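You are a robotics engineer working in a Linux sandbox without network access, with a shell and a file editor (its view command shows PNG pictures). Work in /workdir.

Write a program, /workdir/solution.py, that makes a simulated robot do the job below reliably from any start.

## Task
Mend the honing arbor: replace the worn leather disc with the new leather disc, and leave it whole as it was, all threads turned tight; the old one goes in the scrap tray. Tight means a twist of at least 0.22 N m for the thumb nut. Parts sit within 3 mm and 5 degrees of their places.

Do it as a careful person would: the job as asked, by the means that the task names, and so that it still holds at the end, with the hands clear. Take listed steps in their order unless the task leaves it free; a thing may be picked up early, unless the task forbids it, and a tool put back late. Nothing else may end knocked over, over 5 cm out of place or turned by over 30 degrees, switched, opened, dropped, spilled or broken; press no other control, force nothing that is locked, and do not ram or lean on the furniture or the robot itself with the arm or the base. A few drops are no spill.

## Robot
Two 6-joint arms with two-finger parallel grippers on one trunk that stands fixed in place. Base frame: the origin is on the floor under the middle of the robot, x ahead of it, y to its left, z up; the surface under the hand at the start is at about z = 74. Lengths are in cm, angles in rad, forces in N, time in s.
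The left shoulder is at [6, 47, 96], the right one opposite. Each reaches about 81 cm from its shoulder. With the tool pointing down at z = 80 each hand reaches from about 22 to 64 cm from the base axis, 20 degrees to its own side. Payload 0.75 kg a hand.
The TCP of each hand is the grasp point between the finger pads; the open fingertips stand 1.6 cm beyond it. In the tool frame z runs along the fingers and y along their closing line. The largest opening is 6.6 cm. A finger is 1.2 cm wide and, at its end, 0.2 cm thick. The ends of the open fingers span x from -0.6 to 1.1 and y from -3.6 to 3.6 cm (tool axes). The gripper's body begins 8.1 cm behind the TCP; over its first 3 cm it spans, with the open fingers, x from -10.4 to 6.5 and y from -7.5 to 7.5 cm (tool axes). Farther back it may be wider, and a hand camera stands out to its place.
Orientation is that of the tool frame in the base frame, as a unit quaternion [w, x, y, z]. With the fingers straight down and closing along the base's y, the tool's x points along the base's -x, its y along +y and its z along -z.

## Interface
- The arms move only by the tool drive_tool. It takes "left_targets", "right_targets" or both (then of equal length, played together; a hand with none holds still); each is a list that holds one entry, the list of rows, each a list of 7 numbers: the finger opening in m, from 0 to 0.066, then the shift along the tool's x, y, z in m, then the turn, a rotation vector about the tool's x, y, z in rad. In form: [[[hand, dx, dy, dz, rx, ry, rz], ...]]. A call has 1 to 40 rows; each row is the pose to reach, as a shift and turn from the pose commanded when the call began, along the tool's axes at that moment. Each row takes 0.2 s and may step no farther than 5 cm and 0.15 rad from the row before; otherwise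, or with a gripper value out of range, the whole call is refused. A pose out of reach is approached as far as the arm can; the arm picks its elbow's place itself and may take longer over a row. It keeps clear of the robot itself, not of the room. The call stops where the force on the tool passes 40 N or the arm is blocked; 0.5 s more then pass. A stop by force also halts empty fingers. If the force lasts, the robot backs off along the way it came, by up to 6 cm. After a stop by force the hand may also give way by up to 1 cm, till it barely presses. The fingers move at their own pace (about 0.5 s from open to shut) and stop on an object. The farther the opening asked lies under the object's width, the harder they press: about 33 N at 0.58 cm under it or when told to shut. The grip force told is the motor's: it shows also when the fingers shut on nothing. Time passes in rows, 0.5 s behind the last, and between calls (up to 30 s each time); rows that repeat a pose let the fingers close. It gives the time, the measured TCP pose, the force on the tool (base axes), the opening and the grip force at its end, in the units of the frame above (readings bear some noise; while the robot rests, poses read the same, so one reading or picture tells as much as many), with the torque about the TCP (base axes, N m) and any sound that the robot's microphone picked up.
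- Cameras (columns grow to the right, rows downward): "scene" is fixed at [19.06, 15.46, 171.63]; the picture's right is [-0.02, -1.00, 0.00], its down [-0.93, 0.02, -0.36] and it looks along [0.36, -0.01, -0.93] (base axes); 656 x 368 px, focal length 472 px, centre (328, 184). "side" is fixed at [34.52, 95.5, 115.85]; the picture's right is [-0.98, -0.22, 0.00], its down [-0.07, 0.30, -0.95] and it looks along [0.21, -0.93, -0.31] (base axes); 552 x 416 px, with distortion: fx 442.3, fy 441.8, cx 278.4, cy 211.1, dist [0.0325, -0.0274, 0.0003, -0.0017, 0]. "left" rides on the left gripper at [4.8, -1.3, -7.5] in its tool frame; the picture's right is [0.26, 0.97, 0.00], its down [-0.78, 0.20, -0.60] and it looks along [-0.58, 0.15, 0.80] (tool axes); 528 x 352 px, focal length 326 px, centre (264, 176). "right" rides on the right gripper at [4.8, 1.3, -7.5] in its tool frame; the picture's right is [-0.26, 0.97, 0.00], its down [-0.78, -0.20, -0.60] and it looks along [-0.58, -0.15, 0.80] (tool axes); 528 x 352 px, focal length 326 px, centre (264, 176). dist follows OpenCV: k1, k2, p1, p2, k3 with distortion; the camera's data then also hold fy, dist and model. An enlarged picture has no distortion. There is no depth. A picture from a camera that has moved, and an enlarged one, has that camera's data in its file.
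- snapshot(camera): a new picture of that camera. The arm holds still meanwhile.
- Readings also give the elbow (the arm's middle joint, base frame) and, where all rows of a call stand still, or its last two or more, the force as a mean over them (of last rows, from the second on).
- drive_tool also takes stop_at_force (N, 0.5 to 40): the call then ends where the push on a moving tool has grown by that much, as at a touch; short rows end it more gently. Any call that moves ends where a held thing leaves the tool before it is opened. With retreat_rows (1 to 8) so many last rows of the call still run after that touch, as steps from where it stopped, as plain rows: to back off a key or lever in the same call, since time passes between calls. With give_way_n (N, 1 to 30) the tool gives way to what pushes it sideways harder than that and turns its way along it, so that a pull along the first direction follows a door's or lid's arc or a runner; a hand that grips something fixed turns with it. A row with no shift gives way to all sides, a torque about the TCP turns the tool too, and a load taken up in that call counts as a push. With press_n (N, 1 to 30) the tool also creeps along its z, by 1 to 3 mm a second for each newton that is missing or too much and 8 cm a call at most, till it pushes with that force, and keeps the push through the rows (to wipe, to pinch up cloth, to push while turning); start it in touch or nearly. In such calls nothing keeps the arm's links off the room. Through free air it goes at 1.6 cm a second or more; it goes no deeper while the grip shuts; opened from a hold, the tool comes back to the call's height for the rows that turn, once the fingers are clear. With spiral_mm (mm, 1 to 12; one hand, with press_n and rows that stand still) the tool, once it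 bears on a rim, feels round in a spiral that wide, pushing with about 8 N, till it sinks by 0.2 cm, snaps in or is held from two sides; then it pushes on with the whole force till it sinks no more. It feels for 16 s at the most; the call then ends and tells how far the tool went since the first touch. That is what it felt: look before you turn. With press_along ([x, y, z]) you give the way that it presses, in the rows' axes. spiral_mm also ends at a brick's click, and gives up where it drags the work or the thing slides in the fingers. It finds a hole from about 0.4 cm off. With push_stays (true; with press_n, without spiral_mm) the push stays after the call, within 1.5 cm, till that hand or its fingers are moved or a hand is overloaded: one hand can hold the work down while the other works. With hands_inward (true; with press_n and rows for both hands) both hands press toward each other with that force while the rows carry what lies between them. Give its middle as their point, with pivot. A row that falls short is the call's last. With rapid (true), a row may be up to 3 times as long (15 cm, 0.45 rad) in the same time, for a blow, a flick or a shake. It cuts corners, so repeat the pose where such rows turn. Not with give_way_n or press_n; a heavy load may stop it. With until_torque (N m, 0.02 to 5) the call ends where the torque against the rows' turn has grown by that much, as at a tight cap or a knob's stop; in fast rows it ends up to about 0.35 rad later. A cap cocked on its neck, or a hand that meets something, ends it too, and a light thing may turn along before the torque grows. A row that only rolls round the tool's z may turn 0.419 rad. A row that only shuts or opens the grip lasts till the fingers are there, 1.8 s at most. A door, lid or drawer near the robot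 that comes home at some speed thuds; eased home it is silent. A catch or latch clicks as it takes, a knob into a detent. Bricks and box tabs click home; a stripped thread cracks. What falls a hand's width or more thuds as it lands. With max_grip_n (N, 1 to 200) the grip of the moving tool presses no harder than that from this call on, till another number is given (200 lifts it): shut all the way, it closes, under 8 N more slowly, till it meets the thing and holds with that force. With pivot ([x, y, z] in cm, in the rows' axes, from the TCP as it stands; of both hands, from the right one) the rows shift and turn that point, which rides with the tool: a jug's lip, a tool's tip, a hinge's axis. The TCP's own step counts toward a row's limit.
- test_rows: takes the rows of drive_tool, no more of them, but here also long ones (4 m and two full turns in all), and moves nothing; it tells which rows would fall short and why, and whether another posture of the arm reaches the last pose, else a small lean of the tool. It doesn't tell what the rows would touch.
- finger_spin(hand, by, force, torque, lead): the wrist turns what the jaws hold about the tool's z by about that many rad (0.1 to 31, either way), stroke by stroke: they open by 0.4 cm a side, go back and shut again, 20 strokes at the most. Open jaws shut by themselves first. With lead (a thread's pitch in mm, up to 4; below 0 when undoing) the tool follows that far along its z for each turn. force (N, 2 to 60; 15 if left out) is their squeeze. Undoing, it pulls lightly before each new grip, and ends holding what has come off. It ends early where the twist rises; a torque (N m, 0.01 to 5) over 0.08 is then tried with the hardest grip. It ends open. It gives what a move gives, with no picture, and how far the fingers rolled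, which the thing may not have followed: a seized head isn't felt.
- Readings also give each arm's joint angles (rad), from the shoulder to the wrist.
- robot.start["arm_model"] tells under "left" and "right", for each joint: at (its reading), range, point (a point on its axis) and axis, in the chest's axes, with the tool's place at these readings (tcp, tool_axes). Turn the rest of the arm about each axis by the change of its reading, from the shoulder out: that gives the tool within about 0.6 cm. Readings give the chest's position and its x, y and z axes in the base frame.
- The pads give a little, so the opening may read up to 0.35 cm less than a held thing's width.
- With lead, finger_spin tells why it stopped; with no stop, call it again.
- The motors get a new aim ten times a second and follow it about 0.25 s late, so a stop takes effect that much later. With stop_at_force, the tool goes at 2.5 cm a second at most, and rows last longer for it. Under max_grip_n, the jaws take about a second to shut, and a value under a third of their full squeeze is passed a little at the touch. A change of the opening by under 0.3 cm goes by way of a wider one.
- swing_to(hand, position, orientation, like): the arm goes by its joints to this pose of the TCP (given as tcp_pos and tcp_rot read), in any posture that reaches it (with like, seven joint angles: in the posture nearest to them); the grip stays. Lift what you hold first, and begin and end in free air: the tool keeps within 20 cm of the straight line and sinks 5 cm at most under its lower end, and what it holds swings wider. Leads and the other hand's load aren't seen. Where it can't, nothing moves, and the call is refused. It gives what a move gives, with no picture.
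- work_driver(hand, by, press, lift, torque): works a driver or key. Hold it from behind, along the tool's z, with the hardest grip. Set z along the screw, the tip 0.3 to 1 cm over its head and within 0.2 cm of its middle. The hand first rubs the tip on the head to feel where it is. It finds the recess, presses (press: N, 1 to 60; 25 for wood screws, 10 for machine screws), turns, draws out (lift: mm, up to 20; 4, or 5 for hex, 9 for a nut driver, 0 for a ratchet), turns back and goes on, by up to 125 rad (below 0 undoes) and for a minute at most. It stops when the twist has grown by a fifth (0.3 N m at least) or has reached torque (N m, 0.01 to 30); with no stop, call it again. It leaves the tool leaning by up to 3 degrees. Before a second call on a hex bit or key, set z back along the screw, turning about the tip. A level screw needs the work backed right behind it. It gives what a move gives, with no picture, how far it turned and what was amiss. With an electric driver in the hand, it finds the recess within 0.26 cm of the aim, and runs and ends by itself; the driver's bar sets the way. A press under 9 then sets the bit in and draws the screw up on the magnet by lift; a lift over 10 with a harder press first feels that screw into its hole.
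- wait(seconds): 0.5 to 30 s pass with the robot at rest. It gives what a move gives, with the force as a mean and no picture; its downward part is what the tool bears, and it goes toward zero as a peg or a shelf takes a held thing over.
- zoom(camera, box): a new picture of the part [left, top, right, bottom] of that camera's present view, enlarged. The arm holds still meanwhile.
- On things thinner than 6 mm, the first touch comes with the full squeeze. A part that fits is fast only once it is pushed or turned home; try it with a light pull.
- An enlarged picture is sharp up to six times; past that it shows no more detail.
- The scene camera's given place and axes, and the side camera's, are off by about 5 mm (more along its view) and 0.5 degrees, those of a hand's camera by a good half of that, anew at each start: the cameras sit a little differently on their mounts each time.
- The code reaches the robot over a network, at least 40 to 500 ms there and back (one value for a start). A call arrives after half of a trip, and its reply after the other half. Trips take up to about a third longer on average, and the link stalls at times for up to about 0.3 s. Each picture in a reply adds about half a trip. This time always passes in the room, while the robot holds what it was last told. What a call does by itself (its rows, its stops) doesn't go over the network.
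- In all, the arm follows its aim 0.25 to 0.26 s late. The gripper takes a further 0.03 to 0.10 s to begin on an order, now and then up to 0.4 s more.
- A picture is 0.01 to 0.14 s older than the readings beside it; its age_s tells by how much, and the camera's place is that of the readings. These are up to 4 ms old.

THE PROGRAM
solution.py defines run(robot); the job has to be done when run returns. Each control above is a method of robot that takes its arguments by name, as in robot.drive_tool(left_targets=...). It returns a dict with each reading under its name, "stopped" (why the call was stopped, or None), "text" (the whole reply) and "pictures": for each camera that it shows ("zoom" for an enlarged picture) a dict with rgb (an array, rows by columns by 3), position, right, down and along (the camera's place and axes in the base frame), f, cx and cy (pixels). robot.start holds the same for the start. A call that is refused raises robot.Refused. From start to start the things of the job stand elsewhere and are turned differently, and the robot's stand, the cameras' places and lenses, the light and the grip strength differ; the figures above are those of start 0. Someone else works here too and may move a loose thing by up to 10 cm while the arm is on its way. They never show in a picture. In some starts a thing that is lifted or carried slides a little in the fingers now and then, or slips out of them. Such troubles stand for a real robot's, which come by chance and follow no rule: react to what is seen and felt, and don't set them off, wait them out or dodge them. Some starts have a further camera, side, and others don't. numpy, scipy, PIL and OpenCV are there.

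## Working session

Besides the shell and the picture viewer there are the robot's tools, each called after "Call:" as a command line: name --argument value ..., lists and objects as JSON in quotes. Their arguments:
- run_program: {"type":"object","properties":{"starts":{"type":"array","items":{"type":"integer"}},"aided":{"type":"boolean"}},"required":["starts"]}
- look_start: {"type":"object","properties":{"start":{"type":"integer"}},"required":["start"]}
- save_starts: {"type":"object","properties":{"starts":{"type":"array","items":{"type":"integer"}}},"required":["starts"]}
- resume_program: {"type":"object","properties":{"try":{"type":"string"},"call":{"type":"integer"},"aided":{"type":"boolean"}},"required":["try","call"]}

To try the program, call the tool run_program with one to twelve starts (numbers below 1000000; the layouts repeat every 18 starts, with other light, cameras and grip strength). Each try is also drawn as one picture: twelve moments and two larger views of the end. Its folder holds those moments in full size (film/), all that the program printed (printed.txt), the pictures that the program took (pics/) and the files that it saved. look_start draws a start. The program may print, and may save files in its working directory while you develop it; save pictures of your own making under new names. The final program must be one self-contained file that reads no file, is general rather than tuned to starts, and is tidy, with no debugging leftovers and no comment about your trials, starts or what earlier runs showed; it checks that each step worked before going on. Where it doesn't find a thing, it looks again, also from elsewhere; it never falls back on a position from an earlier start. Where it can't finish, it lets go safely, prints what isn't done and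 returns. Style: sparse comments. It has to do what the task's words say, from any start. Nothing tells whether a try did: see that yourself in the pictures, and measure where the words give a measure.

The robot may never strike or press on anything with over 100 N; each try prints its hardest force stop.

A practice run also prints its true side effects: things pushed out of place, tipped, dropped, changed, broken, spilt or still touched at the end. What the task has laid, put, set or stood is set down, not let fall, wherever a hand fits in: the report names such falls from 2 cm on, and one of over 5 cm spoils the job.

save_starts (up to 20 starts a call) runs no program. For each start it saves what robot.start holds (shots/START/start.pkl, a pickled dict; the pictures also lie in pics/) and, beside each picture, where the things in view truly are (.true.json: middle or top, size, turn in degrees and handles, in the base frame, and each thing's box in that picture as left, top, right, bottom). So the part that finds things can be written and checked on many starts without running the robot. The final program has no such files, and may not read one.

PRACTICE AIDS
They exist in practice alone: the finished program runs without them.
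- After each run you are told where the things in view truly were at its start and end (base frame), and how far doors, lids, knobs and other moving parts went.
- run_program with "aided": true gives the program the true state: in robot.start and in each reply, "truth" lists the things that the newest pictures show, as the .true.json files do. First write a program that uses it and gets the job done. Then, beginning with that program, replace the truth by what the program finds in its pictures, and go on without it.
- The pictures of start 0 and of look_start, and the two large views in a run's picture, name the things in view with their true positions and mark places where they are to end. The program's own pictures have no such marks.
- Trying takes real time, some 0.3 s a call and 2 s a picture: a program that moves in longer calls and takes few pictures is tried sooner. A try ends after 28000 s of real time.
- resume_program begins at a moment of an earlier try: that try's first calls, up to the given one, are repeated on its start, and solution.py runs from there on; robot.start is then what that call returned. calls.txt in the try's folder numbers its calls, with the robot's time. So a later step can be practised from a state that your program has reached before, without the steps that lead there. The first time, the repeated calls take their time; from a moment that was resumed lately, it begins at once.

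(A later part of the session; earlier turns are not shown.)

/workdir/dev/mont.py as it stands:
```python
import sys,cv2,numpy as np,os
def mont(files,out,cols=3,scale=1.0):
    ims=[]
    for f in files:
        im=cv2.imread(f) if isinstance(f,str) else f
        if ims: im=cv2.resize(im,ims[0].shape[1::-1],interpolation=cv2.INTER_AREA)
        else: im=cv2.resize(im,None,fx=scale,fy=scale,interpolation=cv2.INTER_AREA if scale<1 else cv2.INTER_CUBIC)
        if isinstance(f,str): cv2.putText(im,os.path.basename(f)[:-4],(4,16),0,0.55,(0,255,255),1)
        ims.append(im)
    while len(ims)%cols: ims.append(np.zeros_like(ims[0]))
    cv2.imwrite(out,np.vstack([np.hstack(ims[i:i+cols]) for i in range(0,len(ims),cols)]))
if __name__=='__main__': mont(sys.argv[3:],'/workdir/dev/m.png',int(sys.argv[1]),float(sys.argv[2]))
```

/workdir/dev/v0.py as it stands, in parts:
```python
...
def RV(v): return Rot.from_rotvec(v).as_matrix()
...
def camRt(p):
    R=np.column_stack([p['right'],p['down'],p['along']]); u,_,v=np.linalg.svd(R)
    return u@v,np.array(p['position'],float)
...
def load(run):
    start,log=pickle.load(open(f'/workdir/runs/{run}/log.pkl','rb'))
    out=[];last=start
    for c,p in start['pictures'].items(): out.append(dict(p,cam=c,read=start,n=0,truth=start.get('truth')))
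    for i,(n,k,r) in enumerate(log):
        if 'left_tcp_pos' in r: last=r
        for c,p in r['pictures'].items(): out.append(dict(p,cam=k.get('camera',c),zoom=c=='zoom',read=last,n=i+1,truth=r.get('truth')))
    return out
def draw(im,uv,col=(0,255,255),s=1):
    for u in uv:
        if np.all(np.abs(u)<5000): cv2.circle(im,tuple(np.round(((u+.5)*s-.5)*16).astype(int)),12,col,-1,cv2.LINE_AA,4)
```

View /workdir/dev/m.png

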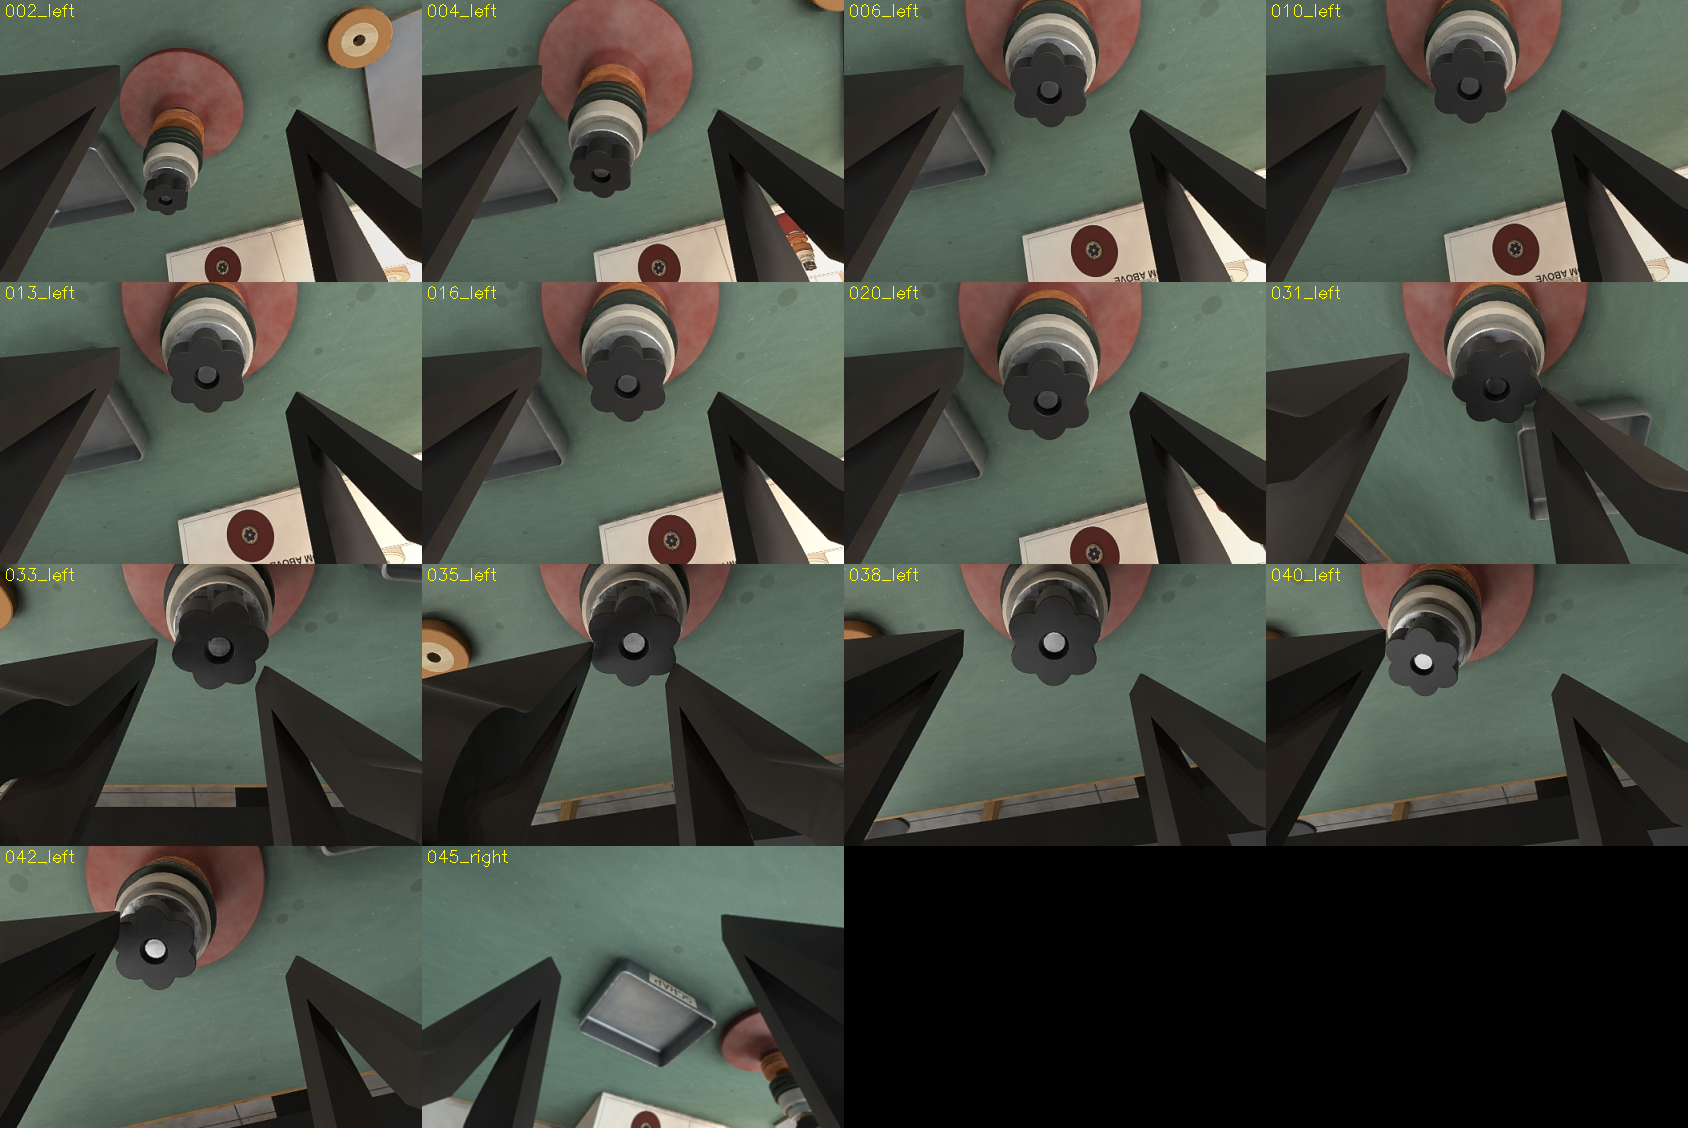

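```bash
cd /workdir/dev; cat > kin.py <<'E'
from v0 import *
J6=[0,1,3,4,5,6]
class Kin:
    def __init__(s,start,h):
        m=start['arm_model'][h]; c=np.array(start['chest position']); c=np.array([0,0,96.])
        s.q0=np.array(m['at'])[J6]; s.pt=np.array(m['point'])[J6]+c; s.ax=np.array(m['axis'])[J6]; s.ax/=np.linalg.norm(s.ax,axis=1)[:,None]
        s.tcp=np.array(m['tcp'])+c; u,_,v=np.linalg.svd(np.array(m['tool_axes']).T); s.R=u@v
    def fk(s,q):
        R=np.eye(3);t=np.zeros(3);ax=[];pt=[]
        for i in range(6):
            ax.append(R@s.ax[i]); pt.append(R@s.pt[i]+t)
            Ri=RV(s.ax[i]*(q[i]-s.q0[i])); t=t+R@(s.pt[i]-Ri@s.pt[i]); R=R@Ri
        p=R@s.tcp+t; ax=np.array(ax)
        return p,R@s.R,np.vstack([np.cross(ax,p-np.array(pt)).T,ax.T])
    def ik(s,p,R,q):
        q=np.array(q,float)
        for _ in range(20):
            p0,R0,J=s.fk(q); q+=np.linalg.solve(J,np.r_[p-p0,Rot.from_matrix(R@R0.T).as_rotvec()])
        return q
E
cat > t2.py <<'E'
from kin import *
import sys
np.set_printoptions(suppress=True,linewidth=200,precision=2)
for run in sys.argv[1:]:
    start,log=pickle.load(open(f'/workdir/runs/{run}/log.pkl','rb')); K=Kin(start,'left'); ql=K.q0
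    print(run)
    for n,k,r in log[:29]:
        if 'cmd' in r and r['cmd'][0]=='left':
            q=np.array(r['left_joint angles'])[J6]; p,R,J=K.fk(q); qc=K.ik(r['cmd'][1],r['cmd'][2],q)
            tau=J.T@np.r_[np.array(r['left_wrist_force'])/100,r['left_moment']]
            print('%5.1f'%r['time'],'dq',((q-ql)*1000).round().astype(int),'e',((qc-q)*1000).round().astype(int),'tau',tau,'fk',p-r['left_tcp_pos'],'err',r['left_tcp_pos']-r['cmd'][1]); ql=q
E
python3 t2.py 006_start1 006_start4
```

```text
006_start1
  1.5 dq [-108  146  358   -2 -510 -855] e [-4 -2  4  2 -6 -6] tau [-0.05 -0.73 -0.5  -0.01  0.11 -0.01] fk [ 0.03  0.02 -0.  ] err [-0.12 -0.09  0.02]
  3.0 dq [   2  213 -198    0   -3    0] e [ -6   6 -23   2   1  -6] tau [-0.11  0.49  1.7   0.01  1.03 -0.  ] fk [-0.01 -0.   -0.02] err [-0.59  0.26 -0.4 ]
  4.6 dq [   0  181 -296    0  113   -2] e [ -6   5 -26   2   6  -4] tau [-0.13  0.49  1.93 -0.05  1.36  0.01] fk [-0.03 -0.04  0.03] err [-0.51  0.19 -0.55]
  6.0 dq [-31   7  -9   0   4 -29] e [ -4  -1 -18   2   3  -4] tau [0.34 0.72 2.12 0.17 1.42 0.03] fk [-0.01 -0.    0.01] err [-0.4   0.13 -0.62]
  6.9 dq [22  2  0  0  0 23] e [  3  -4 -17   2   2   2] tau [-0.34  0.75  1.88 -0.15  1.17 -0.01] fk [-0.03  0.03 -0.03] err [-0.11  0.38 -0.68]
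  8.2 dq [32  0 -4 -1  1 29] e [  1  -3 -14   3   2   3] tau [-0.07  0.91  2.46 -0.07  1.59 -0.01] fk [-0.03 -0.02  0.02] err [-0.14  0.31 -0.62]
  9.3 dq [-25   0  -1   0   0 -23] e [ -4  -4 -12   3   1  -4] tau [-0.33  0.41  1.69 -0.09  1.27 -0.03] fk [0.02 0.01 0.03] err [-0.31  0.08 -0.6 ]
 10.6 dq [ -2   2 -16   0  25  -1] e [ -2 -12 -20   3   6  -3] tau [0.28 1.1  2.03 0.16 1.15 0.03] fk [0.05 0.09 0.  ] err [-0.35  0.15 -1.19]
 11.5 dq [  0   0   2   0 -18  -2] e [-2 -6  2  3 -6 -1] tau [-0.08 -0.75 -0.85  0.   -0.29  0.01] fk [ 0.01  0.03 -0.01] err [-0.08  0.   -0.24]
 12.9 dq [  0  21 -23   0   7   0] e [ -2   1 -24   3   8  -1] tau [-0.62  0.68  1.97 -0.18  1.32  0.05] fk [ 0.02 -0.01  0.05] err [-0.34  0.27 -0.7 ]
 13.9 dq [ -1   0  24   0 -10   0] e [ -1 -27   1   3  -3  -1] tau [-0.21 -0.64 -1.95 -0.07 -1.32 -0.01] fk [ 0.04 -0.    0.04] err [-0.11  0.09 -1.39]
 15.2 dq [ 0  0  6  0 -2 -2] e [ -5 -27  -5   3   0  -3] tau [ 0.12 -0.42 -1.37  0.05 -0.92 -0.02] fk [-0.03  0.   -0.02] err [-0.26  0.01 -1.51]
 16.2 dq [-4  0  0  0  0 -1] e [ -5 -27  -5   3   0  -5] tau [ 0.01 -0.55 -1.34 -0.01 -0.79 -0.02] fk [ 0.04  0.02 -0.01] err [-0.32 -0.   -1.52]
 17.1 dq [0 0 1 0 0 0] e [ -1 -27  -6   3   0  -2] tau [ 0.1  -0.09 -0.82  0.05 -0.6  -0.02] fk [ 0.02  0.03 -0.03] err [-0.19  0.15 -1.53]
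 18.1 dq [2 0 0 0 0 0] e [  1 -27  -6   3  -1   2] tau [-0.01  0.08 -0.56  0.02 -0.5  -0.01] fk [-0.02 -0.03 -0.03] err [-0.08  0.28 -1.53]
 19.0 dq [ 2 -2  0  0  0  3] e [  3 -25  -6   3   0   3] tau [-0.29  0.58  0.5  -0.13  0.17 -0.01] fk [0.01 0.02 0.04] err [-0.03  0.3  -1.5 ]
 20.0 dq [ 1  0  9  0 -3  2] e [  2 -33  -1   3  -3   1] tau [ 0.01 -0.48 -1.56  0.03 -1.03  0.03] fk [ 0.01  0.07 -0.01] err [-0.05  0.19 -1.71]
 20.9 dq [ 0  0  9  0 -4  0] e [  2 -41   3   3  -5   1] tau [ 0.01 -0.3  -2.03  0.   -1.52 -0.  ] fk [ 0.05  0.05 -0.01] err [-0.05  0.18 -1.97]
 22.0 dq [ 0 -2 12  0 -5  0] e [  2 -47   4   3  -5   1] tau [-0.6  -0.5  -2.36 -0.22 -1.68 -0.01] fk [0.03 0.05 0.02] err [-0.03  0.18 -2.24]
 23.6 dq [    0    -1     5     0     0 -1484] e [  2 -46   1   2  -6 -14] tau [-0.27  0.24 -1.09 -0.06 -0.98  0.01] fk [0.06 0.03 0.  ] err [-0.16  0.28 -2.32]
 25.5 dq [    0    -2     4     1    -9 -1302] e [  2 -45  -3   2   2 -13] tau [ 0.05 -0.74 -2.61 -0.01 -1.81  0.01] fk [ 0.07  0.03 -0.01] err [-0.13  0.21 -2.33]
006_start4
  1.4 dq [-135  186  322   -1 -513 -850] e [-4 -4  5  0 -6 -8] tau [ 0.07 -0.82 -1.03  0.05 -0.23  0.03] fk [ 0.03 -0.02  0.  ] err [-0.12 -0.1  -0.02]
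  2.5 dq [  -2  221 -216    0    9   -2] e [ -2   0 -22   0   3  -6] tau [ 0.29  0.81  2.02  0.19  1.13 -0.  ] fk [ 0.    0.06 -0.05] err [-0.45  0.23 -0.59]
  3.6 dq [   0  196 -327    0  131   -2] e [ -2  -2 -26   0   9  -4] tau [0.12 1.18 2.33 0.08 1.48 0.03] fk [ 0.04  0.   -0.03] err [-0.42  0.22 -0.83]
  4.5 dq [-26   7 -15   0   8 -26] e [ -4  -8 -13   0   2  -6] tau [-0.07  1.13  2.65 -0.03  1.79 -0.  ] fk [-0.04 -0.03 -0.06] err [-0.31  0.04 -0.73]
  5.3 dq [21  0  0  0  0 20] e [  3  -9 -11   0   1   2] tau [-0.11  0.68  2.06 -0.04  1.53 -0.02] fk [ 0.    0.03 -0.03] err [-0.08  0.28 -0.76]
  6.1 dq [28  0 -2  0  2 27] e [  4  -8 -11   0   0   4] tau [ 0.16  1.42  2.77  0.02  1.77 -0.05] fk [-0.01  0.07 -0.01] err [-0.06  0.27 -0.72]
  7.1 dq [-23   1  -2   0   0 -21] e [ -2 -10  -7   0  -1  -4] tau [-0.15  0.62  1.75 -0.05  1.3   0.05] fk [ 0.01  0.01 -0.01] err [-0.22  0.07 -0.71]
  8.0 dq [  0   0 -14   0  23   0] e [ -2 -13 -20   0   7  -4] tau [-0.08  1.15  2.29  0.    1.47  0.01] fk [-0.01 -0.    0.01] err [-0.31  0.17 -1.31]
  8.8 dq [  0   0   2   0 -18   0] e [ -2 -10   5   0  -6  -4] tau [ 0.09 -0.98 -1.31  0.06 -0.63  0.03] fk [-0.01 -0.01  0.01] err [-0.07 -0.03 -0.37]
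  9.7 dq [  0  28 -35   0  14   0] e [ -2  -5 -17   0   5  -4] tau [-0.06  1.07  2.39 -0.    1.68 -0.  ] fk [ 0.   -0.03  0.01] err [-0.29  0.16 -0.82]
 10.4 dq [ -1   0  37   0 -15   0] e [ -1 -38   3   0  -5  -4] tau [ 0.35 -0.47 -2.    0.17 -1.56  0.04] fk [-0.    0.02  0.06] err [-0.14  0.06 -1.96]
 11.3 dq [ 0  0  5  0 -4 -1] e [ -4 -38  -2   0  -1  -7] tau [ 0.1  -0.75 -1.92  0.04 -1.33 -0.01] fk [-0.01 -0.01  0.  ] err [-0.29 -0.03 -2.05]
 12.1 dq [-6  0  0  0  0 -4] e [ -2 -38  -2   0  -1  -6] tau [-0.15 -0.58 -1.68 -0.05 -1.25  0.01] fk [0.03 0.04 0.01] err [-0.25  0.01 -2.06]
 12.9 dq [0 0 0 0 0 0] e [  2 -38  -2   0  -1  -3] tau [ 0.27 -0.29 -1.65  0.15 -1.37  0.02] fk [0.03 0.03 0.  ] err [-0.12  0.17 -2.05]
 13.7 dq [4 0 0 0 0 0] e [  1 -38  -2   0  -1   1] tau [ 0.27 -0.89 -2.08  0.15 -1.42 -0.01] fk [ 0.01 -0.01 -0.02] err [-0.11  0.2  -2.03]
 14.4 dq [ 3 -1  2  0  0  4] e [  2 -37  -4   0  -1   1] tau [-0.49 -0.41 -1.73 -0.16 -1.32 -0.02] fk [-0.01  0.02 -0.  ] err [-0.1   0.23 -2.05]
 15.2 dq [ 0  0  5  0 -3  0] e [  2 -45   6   0  -5   1] tau [ 0.32 -0.66 -2.54  0.11 -1.93  0.02] fk [0.01 0.01 0.  ] err [-0.01  0.15 -2.2 ]
 16.0 dq [ 0 -6 19  0 -7  0] e [  2 -48   3   0  -4   1] tau [ 0.1  -0.38 -2.31  0.   -1.87  0.  ] fk [ 0.02  0.01 -0.01] err [-0.09  0.21 -2.43]
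 16.8 dq [ 0 -8 14  0 -6  0] e [  2 -49   4   0  -5   1] tau [ 0.38 -0.24 -2.42  0.14 -2.01 -0.04] fk [-0.    0.02 -0.05] err [-0.06  0.18 -2.38]
 18.2 dq [    2    -2     4     0    -5 -1486] e [  1 -47   1  -1  -1 -13] tau [-0.16 -0.33 -2.11 -0.06 -1.69  0.03] fk [-0.01 -0.04 -0.05] err [-0.11  0.16 -2.39]
 19.7 dq [    0    -4     3     0    -2 -1300] e [  0 -44  -1   0   0 -13] tau [-0.02  0.45 -0.48 -0.03 -0.75  0.  ] fk [-0.01 -0.05  0.1 ] err [-0.12  0.18 -2.42]
```

```bash
cd /workdir/dev; cat > v1.py <<'E'
from kin import *
UP=np.array([0,0,1.])
def unit(v): return v/np.linalg.norm(v,axis=-1,keepdims=True)
class View:
    def __init__(s,p):
        s.rgb=p['rgb']; s.f=p['f']; s.c=np.array([p['cx'],p['cy']])-.5; s.R,s.t=camRt(p)
        lab=cv2.cvtColor(s.rgb.astype(np.float32)/255,cv2.COLOR_RGB2Lab)
        s.lab=cv2.GaussianBlur(lab*np.float32([1,1.5,1.5]),(0,0),0.8)
        s.h,s.w=lab.shape[:2]; s.mask=np.ones((s.h,s.w),bool)
        s.gx=cv2.Sobel(s.lab,cv2.CV_32F,1,0,scale=1/8); s.gy=cv2.Sobel(s.lab,cv2.CV_32F,0,1,scale=1/8)
    def px(s,X):
        c=(X-s.t)@s.R
        return c[...,:2]/np.maximum(c[...,2:],0.1)*s.f+s.c
    def inside(s,uv,m=3):
        return (uv[...,0]>m)&(uv[...,0]<s.w-1-m)&(uv[...,1]>m)&(uv[...,1]<s.h-1-m)
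def ring(r,z,n,eye=None,side=0):
    a=np.linspace(0,2*np.pi,n,endpoint=False); d=np.c_[np.cos(a),np.sin(a),0*a]
    if side: d=d[side*(d@eye-r)>0]
    return d*r+[0,0,z],np.cross(UP,d)
def lobes(z,eye,side,r0=1.15,rho=.55,span=1.15):
    a=np.repeat(np.arange(6)*np.pi/3,11); b=a+np.tile(np.linspace(-span,span,11),6)
    d=np.c_[np.cos(b),np.sin(b),0*a]; X=np.c_[r0*np.cos(a),r0*np.sin(a),0*a+z]+rho*d
    k=side*((eye-X)*d).sum(1)>=0
    return X[k],np.cross(UP,d)[k]
def hidden(X,eye,solids):
    h=np.zeros(len(X),bool); D=eye-X
    for r,z0,z1 in solids:
        a=np.maximum((z0-X[:,2])/D[:,2],0); b=(z1-X[:,2])/D[:,2]
        s=np.clip(-(X[:,:2]*D[:,:2]).sum(1)/(D[:,:2]**2).sum(1),a,b)
        h|=(b>a)&(np.linalg.norm(X[:,:2]+s[:,None]*D[:,:2],axis=1)<r-0.02)
    return h
G0=dict(footr=7.45,footz=1.4,r0=1.15,rho=.55,bore=.53,nutz=15.25,wz=10.5,wr=2.78,fz=12.3,fr=2.38,fb=10.65,wb=8.7)
def arbor(eye,G=G0):
    S=[(7.4,0,1.3),(2.85,5.2,7),(2.7,8.6,10.6),(2.3,10.6,12.4),(1.85,12.4,13.5)]
    N=[(1.8,14.1,15.3)]
    E=dict(foot=ring(G['footr'],G['footz'],120,eye,-1),footb=ring(7.5,.15,120,eye,1),worn=ring(G['wr'],G['wz'],60,eye,-1),wornb=ring(2.8,G['wb'],60,eye,1),
       felt=ring(G['fr'],G['fz'],60,eye,-1),feltb=ring(2.4,G['fb'],60,eye,1),nut=lobes(G['nutz'],eye,-1,G['r0'],G['rho']),nutb=lobes(14.1,eye,1,G['r0'],G['rho'],.7),bore=ring(G['bore'],15.3,24))
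    out=[]
    for k,(X,T) in E.items():
        v=~hidden(X,eye,S+N) if k not in('nut','bore','nutb') else np.ones(len(X),bool)
        out.append((X[v],T[v],np.array([k]*v.sum(),dtype='U8')))
    return [np.concatenate(a) for a in zip(*out)]
def outline(v,model,p,R):
    X,T,g=model(R.T@(v.t-p)); W=X@R.T+p
    uv=v.px(W); t=unit(v.px(W+.01*T@R.T)-uv)
    return X,uv,np.c_[t[:,1],-t[:,0]],g
def coarse(v,model,p,R,rad,ref):
    X,uv,n,g=outline(v,model,p,R)
    k=v.inside(uv,0); uv=np.round(uv[k]).astype(int); n=n[k]
    b=np.round(np.arctan2(n[:,1],n[:,0])/np.pi*8).astype(int)%8
    sc=0
    for i in range(8):
        c,s=np.cos(i*np.pi/8),np.sin(i*np.pi/8)
        e=np.linalg.norm(c*v.gx+s*v.gy,axis=2)-1.5*np.linalg.norm(-s*v.gx+c*v.gy,axis=2)
        e=cv2.GaussianBlur(cv2.dilate(np.clip(e/3,0,1),np.ones((3,3))),(0,0),1.5); e=np.pad(e,rad,constant_values=.2)
        for u in uv[b==i]: sc=sc+e[u[1]:u[1]+2*rad+1,u[0]:u[0]+2*rad+1]
    j=np.array(np.unravel_index(np.argmax(sc),sc.shape))[::-1]-rad
    depth=(R@ref+p-v.t)@v.R[:,2]
    return p+v.R[:,:2]@j*depth/v.f,sc.max()/len(uv)
def snap(v,uv,n,rad):
    s=np.arange(-rad-1,rad+1.01,.5,dtype=np.float32); P=(uv[:,None]+s[None,:,None]*n[:,None]).astype(np.float32)
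    L=cv2.remap(v.lab,P[...,0],P[...,1],cv2.INTER_CUBIC,borderMode=cv2.BORDER_REPLICATE)
    g=np.linalg.norm(L[:,2:]-L[:,:-2],axis=2); s=s[1:-1]
    a,b,c=g[:,:-2],g[:,1:-1],g[:,2:]
    sc=np.where((b>=a)&(b>c),np.sqrt(b)*np.exp(-(s[1:-1]/rad)**2),0); j=sc.argmax(1); i=np.arange(len(j))
    a,b,c=a[i,j],b[i,j],c[i,j]
    off=s[j+1]+.25*(a-c)/np.minimum(a-2*b+c,-1e-6)
    ok=sc[i,j]>0
    return np.where(ok,off,0),np.where(ok,np.clip((b-.7)/2,0,1),0)
def fit(v,model,p0,R0,sig=(3,3,3,.1,.1,.3),rads=(10,6,4,3,2)):
    x=np.zeros(6); sig=np.array(sig)
    for rad in rads:
        X,uv,n,g=outline(v,model,p0+x[:3],RV(x[3:])@R0); k=v.inside(uv)
        k[k]=v.mask[uv[k,1].astype(int),uv[k,0].astype(int)]
        X,uv,n,g=X[k],uv[k],n[k],g[k]
        off,w=snap(v,uv,n,rad); goal=uv+off[:,None]*n
        def res(x): return ((v.px(X@(RV(x[3:])@R0).T+p0+x[:3])-goal)*n).sum(1)
        for _ in range(5):
            r=res(x); J=np.column_stack([(res(x+1e-4*e)-r)/1e-4 for e in np.eye(6)])
            W=w/(1+(r/(rad*.3))**2)**2/(rad*.5)**2
            H=J.T@(J*W[:,None])+np.diag(sig**-2.)
            x-=np.linalg.solve(H,J.T@(W*r)+x/sig**2)
    r=res(x)
    return dict(p=p0+x[:3],R=RV(x[3:])@R0,score=np.mean((w>0)&(abs(r)<1)),r=r,w=w,g=g,goal=goal,X=X,n=n,cov=np.linalg.inv(H),uv=goal+r[:,None]*n)
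def show(v,f,s=2):
    im=cv2.resize(v.rgb[...,::-1],None,fx=s,fy=s,interpolation=cv2.INTER_CUBIC); ok=(f['w']>0)&(abs(f['r'])<1)
    draw(im,f['uv'][ok],(0,255,0),s); draw(im,f['uv'][~ok],(0,0,255),s); return im
E
cat > t3.py <<'E'
from v1 import *
from mont import mont
import sys
np.set_printoptions(suppress=True,linewidth=200,precision=2)
allf={}
for run in ['004_start0','006_start1','006_start4','006_start7','006_start15']:
    P=load(run); T={t['name']:t for t in P[0]['truth']}
    A=np.r_[T['arbor foot']['centre'][:2],74]; ims=[]; print(run); allf[run]=[]
    for p in P:
        if p['cam']!='left' or p['n']==0 or p['n']>30: continue
        v=View(p); best=None
        for dy in (0,20,40):
            R=RV(UP*np.radians(T['thumb nut']['yaw']+dy))
            a,sc=coarse(v,arbor,A,R,50,UP*12)
            f=fit(v,arbor,a,R,rads=(16,12,8,6,4,3,2))
            if best is None or f['score']>best['score']: best=f
        f=best; top=f['p']+f['R']@(UP*15.3)
        yaw=(np.degrees(np.arctan2(f['R'][1,0],f['R'][0,0]))-T['thumb nut']['yaw'])%60
        print(p['n'],'%.2f'%f['score'],'top',top-A-UP*15.3,'tilt',np.degrees(f['R'][:2,2]),'yaw %.1f'%yaw,' '.join('%s %.2f'%(g,np.median(f['r'][f['g']==g])) for g in np.unique(f['g'])))
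        ims.append(show(v,f)[:560,250:850]); allf[run].append((p,f))
    mont(ims[:8],f'm_{run}.png',4,.8)
pickle.dump(allf,open('allf.pkl','wb'))
E
time python3 t3.py
```

```text
004_start0
6 0.92 top [0.02 1.04 0.2 ] tilt [ 0.33 -2.08] yaw 59.5 bore -0.59 felt -0.17 foot 0.02 nut 0.20 nutb 0.35 worn -0.30
9 0.84 top [-0.03  0.87  0.17] tilt [ 0.02 -2.1 ] yaw 57.6 bore -0.12 felt -0.38 feltb -0.94 foot -0.01 nut 0.70 nutb 0.32 worn -0.80
12 0.70 top [-0.06  0.71  0.28] tilt [ 0.12 -2.03] yaw 58.9 bore -0.63 felt -1.39 feltb -0.21 foot -0.14 nut 0.23 nutb -0.00 worn -1.76
13 0.70 top [ 0.04  0.77 -0.06] tilt [-0.18 -2.09] yaw 53.9 bore 0.31 felt -0.18 feltb -0.86 foot 0.26 nut 0.18 nutb 0.11 worn -0.50
15 0.75 top [0.3  0.66 0.01] tilt [ 0.18 -1.89] yaw 58.7 bore -0.29 felt -0.34 feltb 0.01 foot 0.06 nut 0.27 nutb -0.02 worn -0.65 wornb -0.36
17 0.77 top [ 0.4  0.5 -0.1] tilt [ 0.22 -1.66] yaw 53.8 bore -0.05 felt 0.03 feltb -0.13 foot 0.05 nut 0.33 nutb 0.29 worn -0.37 wornb -0.48
19 0.81 top [-0.17  0.66 -0.11] tilt [-0.16 -2.55] yaw 53.8 bore -0.10 felt 0.03 feltb -0.22 foot 0.22 nut 0.35 nutb 0.40 worn -0.16 wornb -0.03
21 0.81 top [-0.21  0.41  0.03] tilt [ 0.16 -2.36] yaw 59.0 bore -0.66 felt -0.42 feltb -0.03 foot 0.06 nut 0.31 nutb -0.02 worn -0.57 wornb -0.13
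23 0.85 top [-0.09  0.69  0.12] tilt [ 0.19 -0.65] yaw 58.8 bore -0.54 felt -0.12 nut 0.05 nutb 0.08
006_start1
2 0.86 top [-0.23  0.9  -0.64] tilt [-0.31 -3.76] yaw 51.5 bore -0.13 felt -0.22 feltb -0.72 foot 0.13 footb 0.04 nut 0.53 nutb 0.98 worn 0.01 wornb -0.17
4 0.81 top [-0.08  0.7  -0.27] tilt [ 0.   -3.99] yaw 56.9 bore -0.14 felt -0.81 feltb -0.43 foot 0.19 footb 0.01 nut 0.04 nutb 0.26 worn -0.44 wornb 0.04
6 0.79 top [ 0.12  0.8  -0.08] tilt [-0.28 -3.94] yaw 51.4 bore -0.12 felt -0.10 feltb -0.22 foot 0.16 nut 0.11 nutb 0.51 worn 0.05 wornb 0.03
9 0.79 top [ 0.11  0.8  -0.1 ] tilt [-0.22 -3.96] yaw 3.4 bore -0.13 felt -0.06 feltb -0.17 foot 0.12 nut 0.20 nutb 0.29 worn 0.05 wornb -0.10
12 0.81 top [ 0.13  0.8  -0.1 ] tilt [-0.24 -3.96] yaw 3.2 bore -0.01 felt -0.08 feltb -0.20 foot 0.15 nut 0.03 nutb 0.29 worn 0.09 wornb -0.01
15 0.77 top [ 0.13  0.85 -0.07] tilt [-0.28 -3.94] yaw 51.3 bore 0.09 felt -0.10 feltb -0.30 foot 0.04 nut 0.05 nutb 0.37 worn -0.10 wornb -0.20
18 0.80 top [ 0.12  0.75 -0.09] tilt [-0.25 -3.87] yaw 3.2 bore 0.00 felt -0.27 feltb -0.19 foot 0.17 nut 0.12 nutb 0.11 worn 0.07 wornb 0.01
28 0.72 top [0.45 1.3  0.3 ] tilt [ 0.06 -4.61] yaw 57.2 bore -0.53 felt -0.09 feltb 0.88 foot -0.07 nut 0.18 nutb 0.05 worn -0.10
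30 0.76 top [1.05 0.88 0.28] tilt [-0.49 -4.74] yaw 57.2 bore -0.42 felt -0.01 foot -0.17 nut 0.14 nutb 0.06 worn -0.36
006_start4
2 0.83 top [ 0.03  0.28 -0.26] tilt [-1.06 -1.38] yaw 0.3 bore -0.26 felt -0.56 feltb -0.23 foot 0.23 footb 0.02 nut 0.13 nutb 1.57 worn -0.30 wornb -0.08
4 0.81 top [ 0.06  0.25 -0.19] tilt [-0.87 -1.6 ] yaw 59.0 bore -0.02 felt -0.54 feltb -0.20 foot 0.32 footb 0.05 nut -0.05 nutb 0.15 worn -0.58 wornb -0.15
6 0.77 top [ 0.15  0.29 -0.09] tilt [-0.87 -1.7 ] yaw 59.3 bore -0.06 felt -0.43 feltb -0.01 foot 0.07 nut 0.42 nutb 0.01 worn -0.47 wornb -0.10
9 0.76 top [ 0.12  0.3  -0.17] tilt [-1.1  -1.52] yaw 53.9 bore -0.06 felt -0.06 feltb -0.14 foot 0.17 nut 0.08 nutb 0.28 worn -0.12 wornb -0.06
12 0.79 top [ 0.14  0.32 -0.19] tilt [-1.11 -1.52] yaw 53.5 bore -0.09 felt -0.10 feltb -0.23 foot 0.20 nut 0.10 nutb 0.28 worn -0.09 wornb 0.05
15 0.76 top [ 0.16  0.32 -0.07] tilt [-0.82 -1.71] yaw 59.8 bore -0.15 felt -0.40 feltb -0.02 foot 0.07 nut 0.32 nutb 0.04 worn -0.28 wornb -0.30
18 0.77 top [ 0.08  0.3  -0.24] tilt [-1.16 -1.53] yaw 4.6 bore 0.06 felt -0.03 feltb -0.22 foot 0.28 nut 0.02 nutb 0.27 worn -0.12 wornb -0.01
28 0.78 top [ 0.11  0.24 -0.12] tilt [-0.26 -1.74] yaw 59.4 bore 0.02 felt -0.54 feltb -0.02 foot 0.10 nut 0.18 nutb 0.00 worn -0.49 wornb -0.31
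30 0.73 top [0.29 0.22 0.15] tilt [-0.31 -2.36] yaw 58.9 bore -0.33 felt -1.63 feltb 0.06 foot -0.13 nut 0.17 nutb 0.13 worn -0.09
006_start7
2 0.80 top [-0.1   0.52 -0.75] tilt [3.59 0.15] yaw 1.9 bore -0.44 felt -0.66 feltb -0.23 foot 0.08 footb 0.03 nut 0.09 nutb 1.26 worn -0.22 wornb 0.23
4 0.80 top [ 0.13  0.46 -0.5 ] tilt [ 3.72 -0.01] yaw 1.7 bore -0.24 felt -0.58 feltb -0.27 foot 0.11 footb -0.15 nut 0.08 nutb -0.03 worn -0.25 wornb 0.19
6 0.81 top [ 0.04  0.44 -0.34] tilt [3.46 0.26] yaw 7.5 bore -0.08 felt -0.06 feltb -0.17 foot 0.03 nut 0.05 nutb 0.40 worn 0.17 wornb 0.09
9 0.78 top [ 0.06  0.43 -0.35] tilt [3.48 0.32] yaw 54.6 bore -0.04 felt -0.11 feltb -0.20 foot 0.00 nut 0.31 nutb 0.30 worn 0.11 wornb 0.15
12 0.80 top [ 0.07  0.43 -0.33] tilt [3.49 0.22] yaw 7.3 bore 0.00 felt -0.10 feltb -0.27 foot 0.04 nut 0.05 nutb 0.58 worn 0.11 wornb 0.19
15 0.79 top [ 0.02  0.44 -0.35] tilt [3.47 0.33] yaw 54.7 bore 0.01 felt -0.05 feltb -0.29 foot -0.05 nut 0.14 nutb 0.09 worn 0.17 wornb 0.06
18 0.81 top [ 0.13  0.43 -0.34] tilt [3.44 0.3 ] yaw 7.4 bore -0.04 felt -0.08 feltb -0.34 foot 0.01 nut 0.02 nutb 0.32 worn 0.13 wornb 0.15
28 0.80 top [-0.46  0.44 -0.32] tilt [4.21 0.31] yaw 6.9 bore 0.33 felt -0.11 feltb -0.37 foot 0.08 nut 0.00 nutb 0.03 worn 0.08 wornb 0.01
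30 0.76 top [-0.6   0.98 -0.22] tilt [ 3.7  -0.43] yaw 0.8 bore -0.35 felt -0.26 feltb 0.01 foot -0.01 nut 0.40 nutb -0.70 worn -0.26 wornb 0.10
006_start15
2 0.85 top [-0.36 -0.25  0.29] tilt [-0.59 -0.05] yaw 1.4 bore -0.06 felt -0.49 feltb -0.82 foot 0.11 footb -0.03 nut 0.50 nutb 1.37 worn -0.12 wornb 0.02
4 0.79 top [-0.19 -0.12  0.38] tilt [-0.33 -0.29] yaw 58.0 bore -0.34 felt -0.89 feltb -0.74 foot 0.20 footb -0.30 nut -0.02 nutb -0.01 worn -0.51 wornb -0.04
6 0.79 top [ 0.02 -0.02  0.3 ] tilt [-0.49 -0.17] yaw 51.6 bore 0.34 felt -0.19 feltb -0.47 foot 0.17 nut 0.03 nutb 0.56 worn 0.04 wornb 0.02
9 0.79 top [-0.    0.03  0.31] tilt [-0.52 -0.17] yaw 3.9 bore 0.29 felt -0.20 feltb -0.39 foot 0.04 nut 0.07 nutb 0.29 worn 0.14 wornb -0.02
12 0.80 top [-0.    0.03  0.29] tilt [-0.54 -0.2 ] yaw 4.1 bore 0.26 felt -0.12 feltb -0.45 foot 0.16 nut 0.07 nutb 0.39 worn 0.08 wornb 0.05
15 0.80 top [-0.02  0.01  0.26] tilt [-0.52 -0.18] yaw 4.0 bore 0.31 felt -0.35 feltb -0.49 foot 0.16 nut 0.08 nutb 0.04 worn 0.09 wornb 0.04
18 0.77 top [ 0.   -0.03  0.39] tilt [-0.14 -0.3 ] yaw 57.8 bore -0.21 felt -0.75 feltb -0.22 foot 0.21 nut 0.25 nutb -0.55 worn -0.24 wornb 0.08
28 0.83 top [0.01 0.17 0.4 ] tilt [-0.06 -0.41] yaw 57.2 bore -0.22 felt -0.85 feltb -0.23 foot 0.12 nut 0.35 nutb 0.11 worn -0.22 wornb 0.25
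30 0.73 top [0.22 0.2  0.33] tilt [ 0.11 -0.54] yaw 52.4 bore 0.08 felt -0.36 feltb -0.39 foot 0.07 nut 0.08 nutb 0.23 worn -0.01
real	0m15.181s
user	0m14.749s
sys	0m0.646s
```

View /workdir/dev/m_006_start1.png

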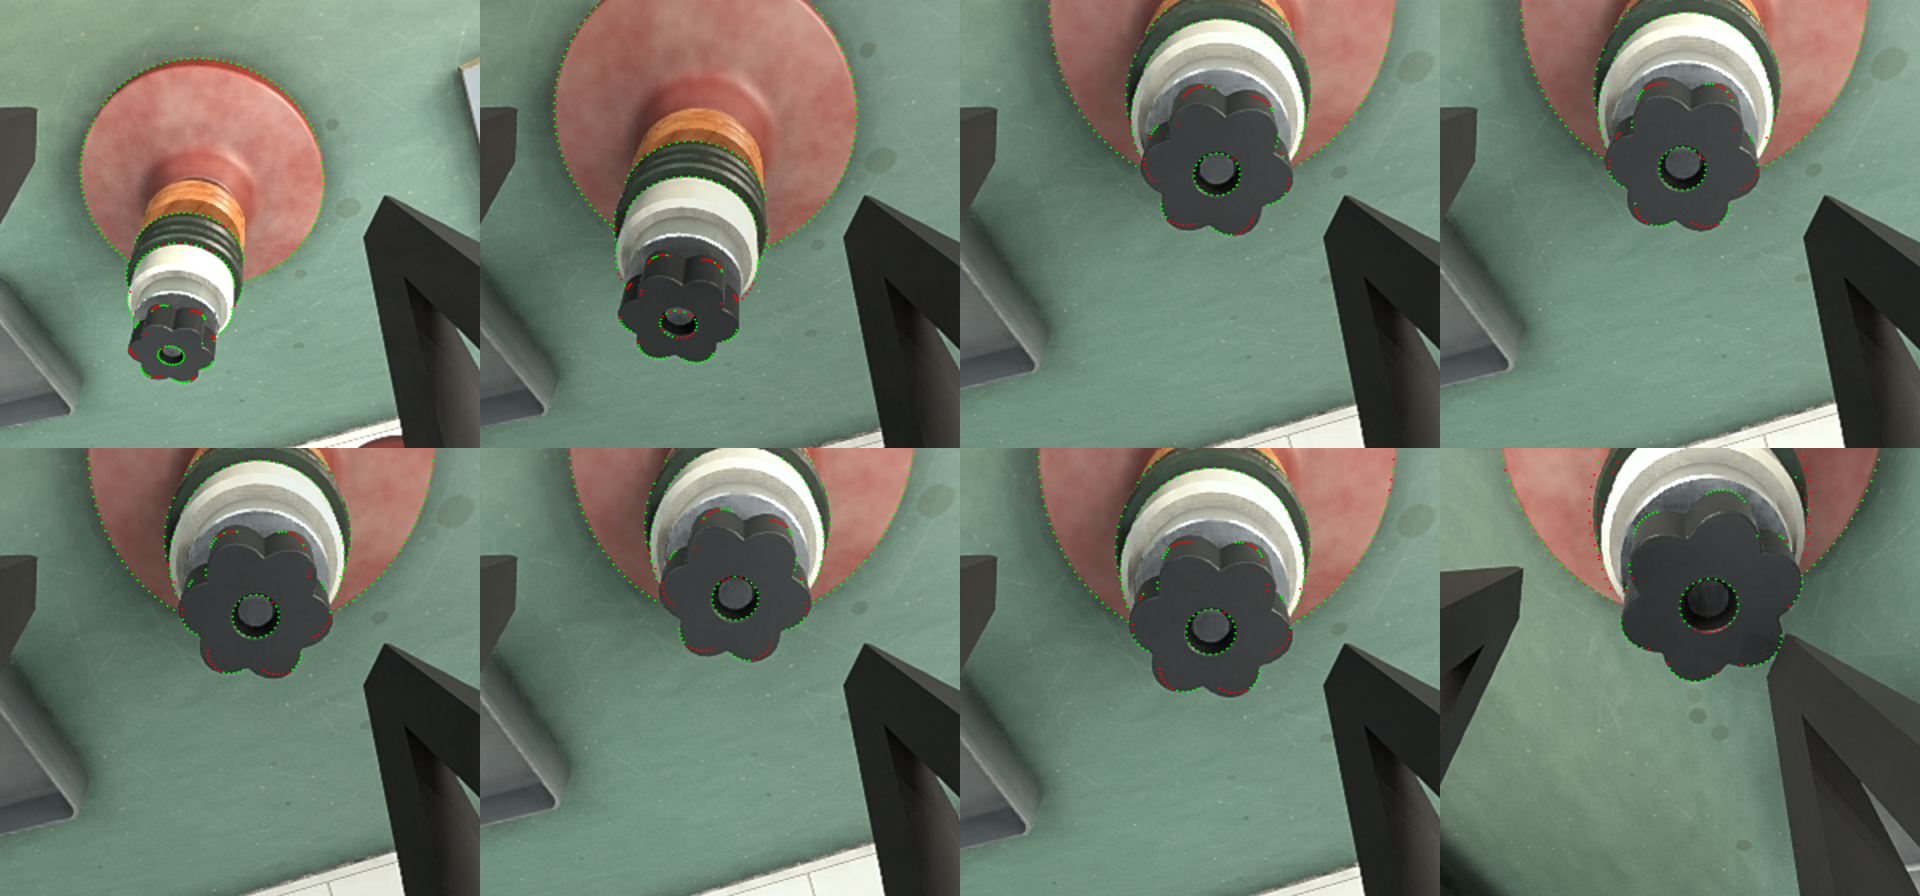

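```bash
cd /workdir/dev; cat > t4.py <<'E'
from v1 import *
from mont import mont
np.set_printoptions(suppress=True,linewidth=200,precision=3)
allf=pickle.load(open('allf.pkl','rb'))
p,f=allf['004_start0'][3]; v=View(p)
g=np.linspace(-2.2,2.2,661); X=np.stack([*np.meshgrid(g,g),np.full((661,661),15.3)],-1)
uv=v.px(X@f['R'].T+f['p']).astype(np.float32); im=cv2.remap(v.rgb[...,::-1],uv[...,0],uv[...,1],cv2.INTER_CUBIC)
im=(255*(im/255)**.6).astype(np.uint8)
for r in (.4,.53,1.4,1.7): cv2.circle(im,(330,330),int(r*150),(0,255,255),1)
ims=[im]
P=load('006_start4')
for p in P:
    if p['cam']=='left' and p['n']==6:
        im=(255*(p['rgb'][...,::-1]/255)**.5).astype(np.uint8)
        ims.append(cv2.resize(im[40:200,50:210],(661,661),interpolation=cv2.INTER_CUBIC)); ims.append(cv2.resize(im[110:270,320:480],(661,661),interpolation=cv2.INTER_CUBIC))
mont(ims,'m.png',3,.9)
for h in('left','right'):
    M=[];T=[]
    for i in range(18):
        s=pickle.load(open(f'../shots/{i}/start.pkl','rb')); R,t=camRt(s['pictures'][h]); K=Kin(s,h)
        M.append(K.R.T@R); T.append(K.R.T@(t-s[h+'_tcp_pos']))
    np.set_printoptions(precision=4); print(h,np.mean(M,0).T,np.std(M,0).max(),np.mean(T,0),np.std(T,0))
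E
python3 t4.py
```

```text
left [[ 0.2558  0.9667 -0.0002]
 [-0.7758  0.2052 -0.5968]
 [-0.5769  0.1528  0.8024]] 0.0008872530237939571 [ 4.8227 -1.2567 -7.4237] [0.0326 0.0433 0.0128]
right [[-0.2561  0.9667 -0.0002]
 [-0.7757 -0.2056 -0.5966]
 [-0.5767 -0.1526  0.8025]] 0.000899376811060494 [ 4.8227  1.3247 -7.5569] [0.0754 0.0931 0.0211]
```

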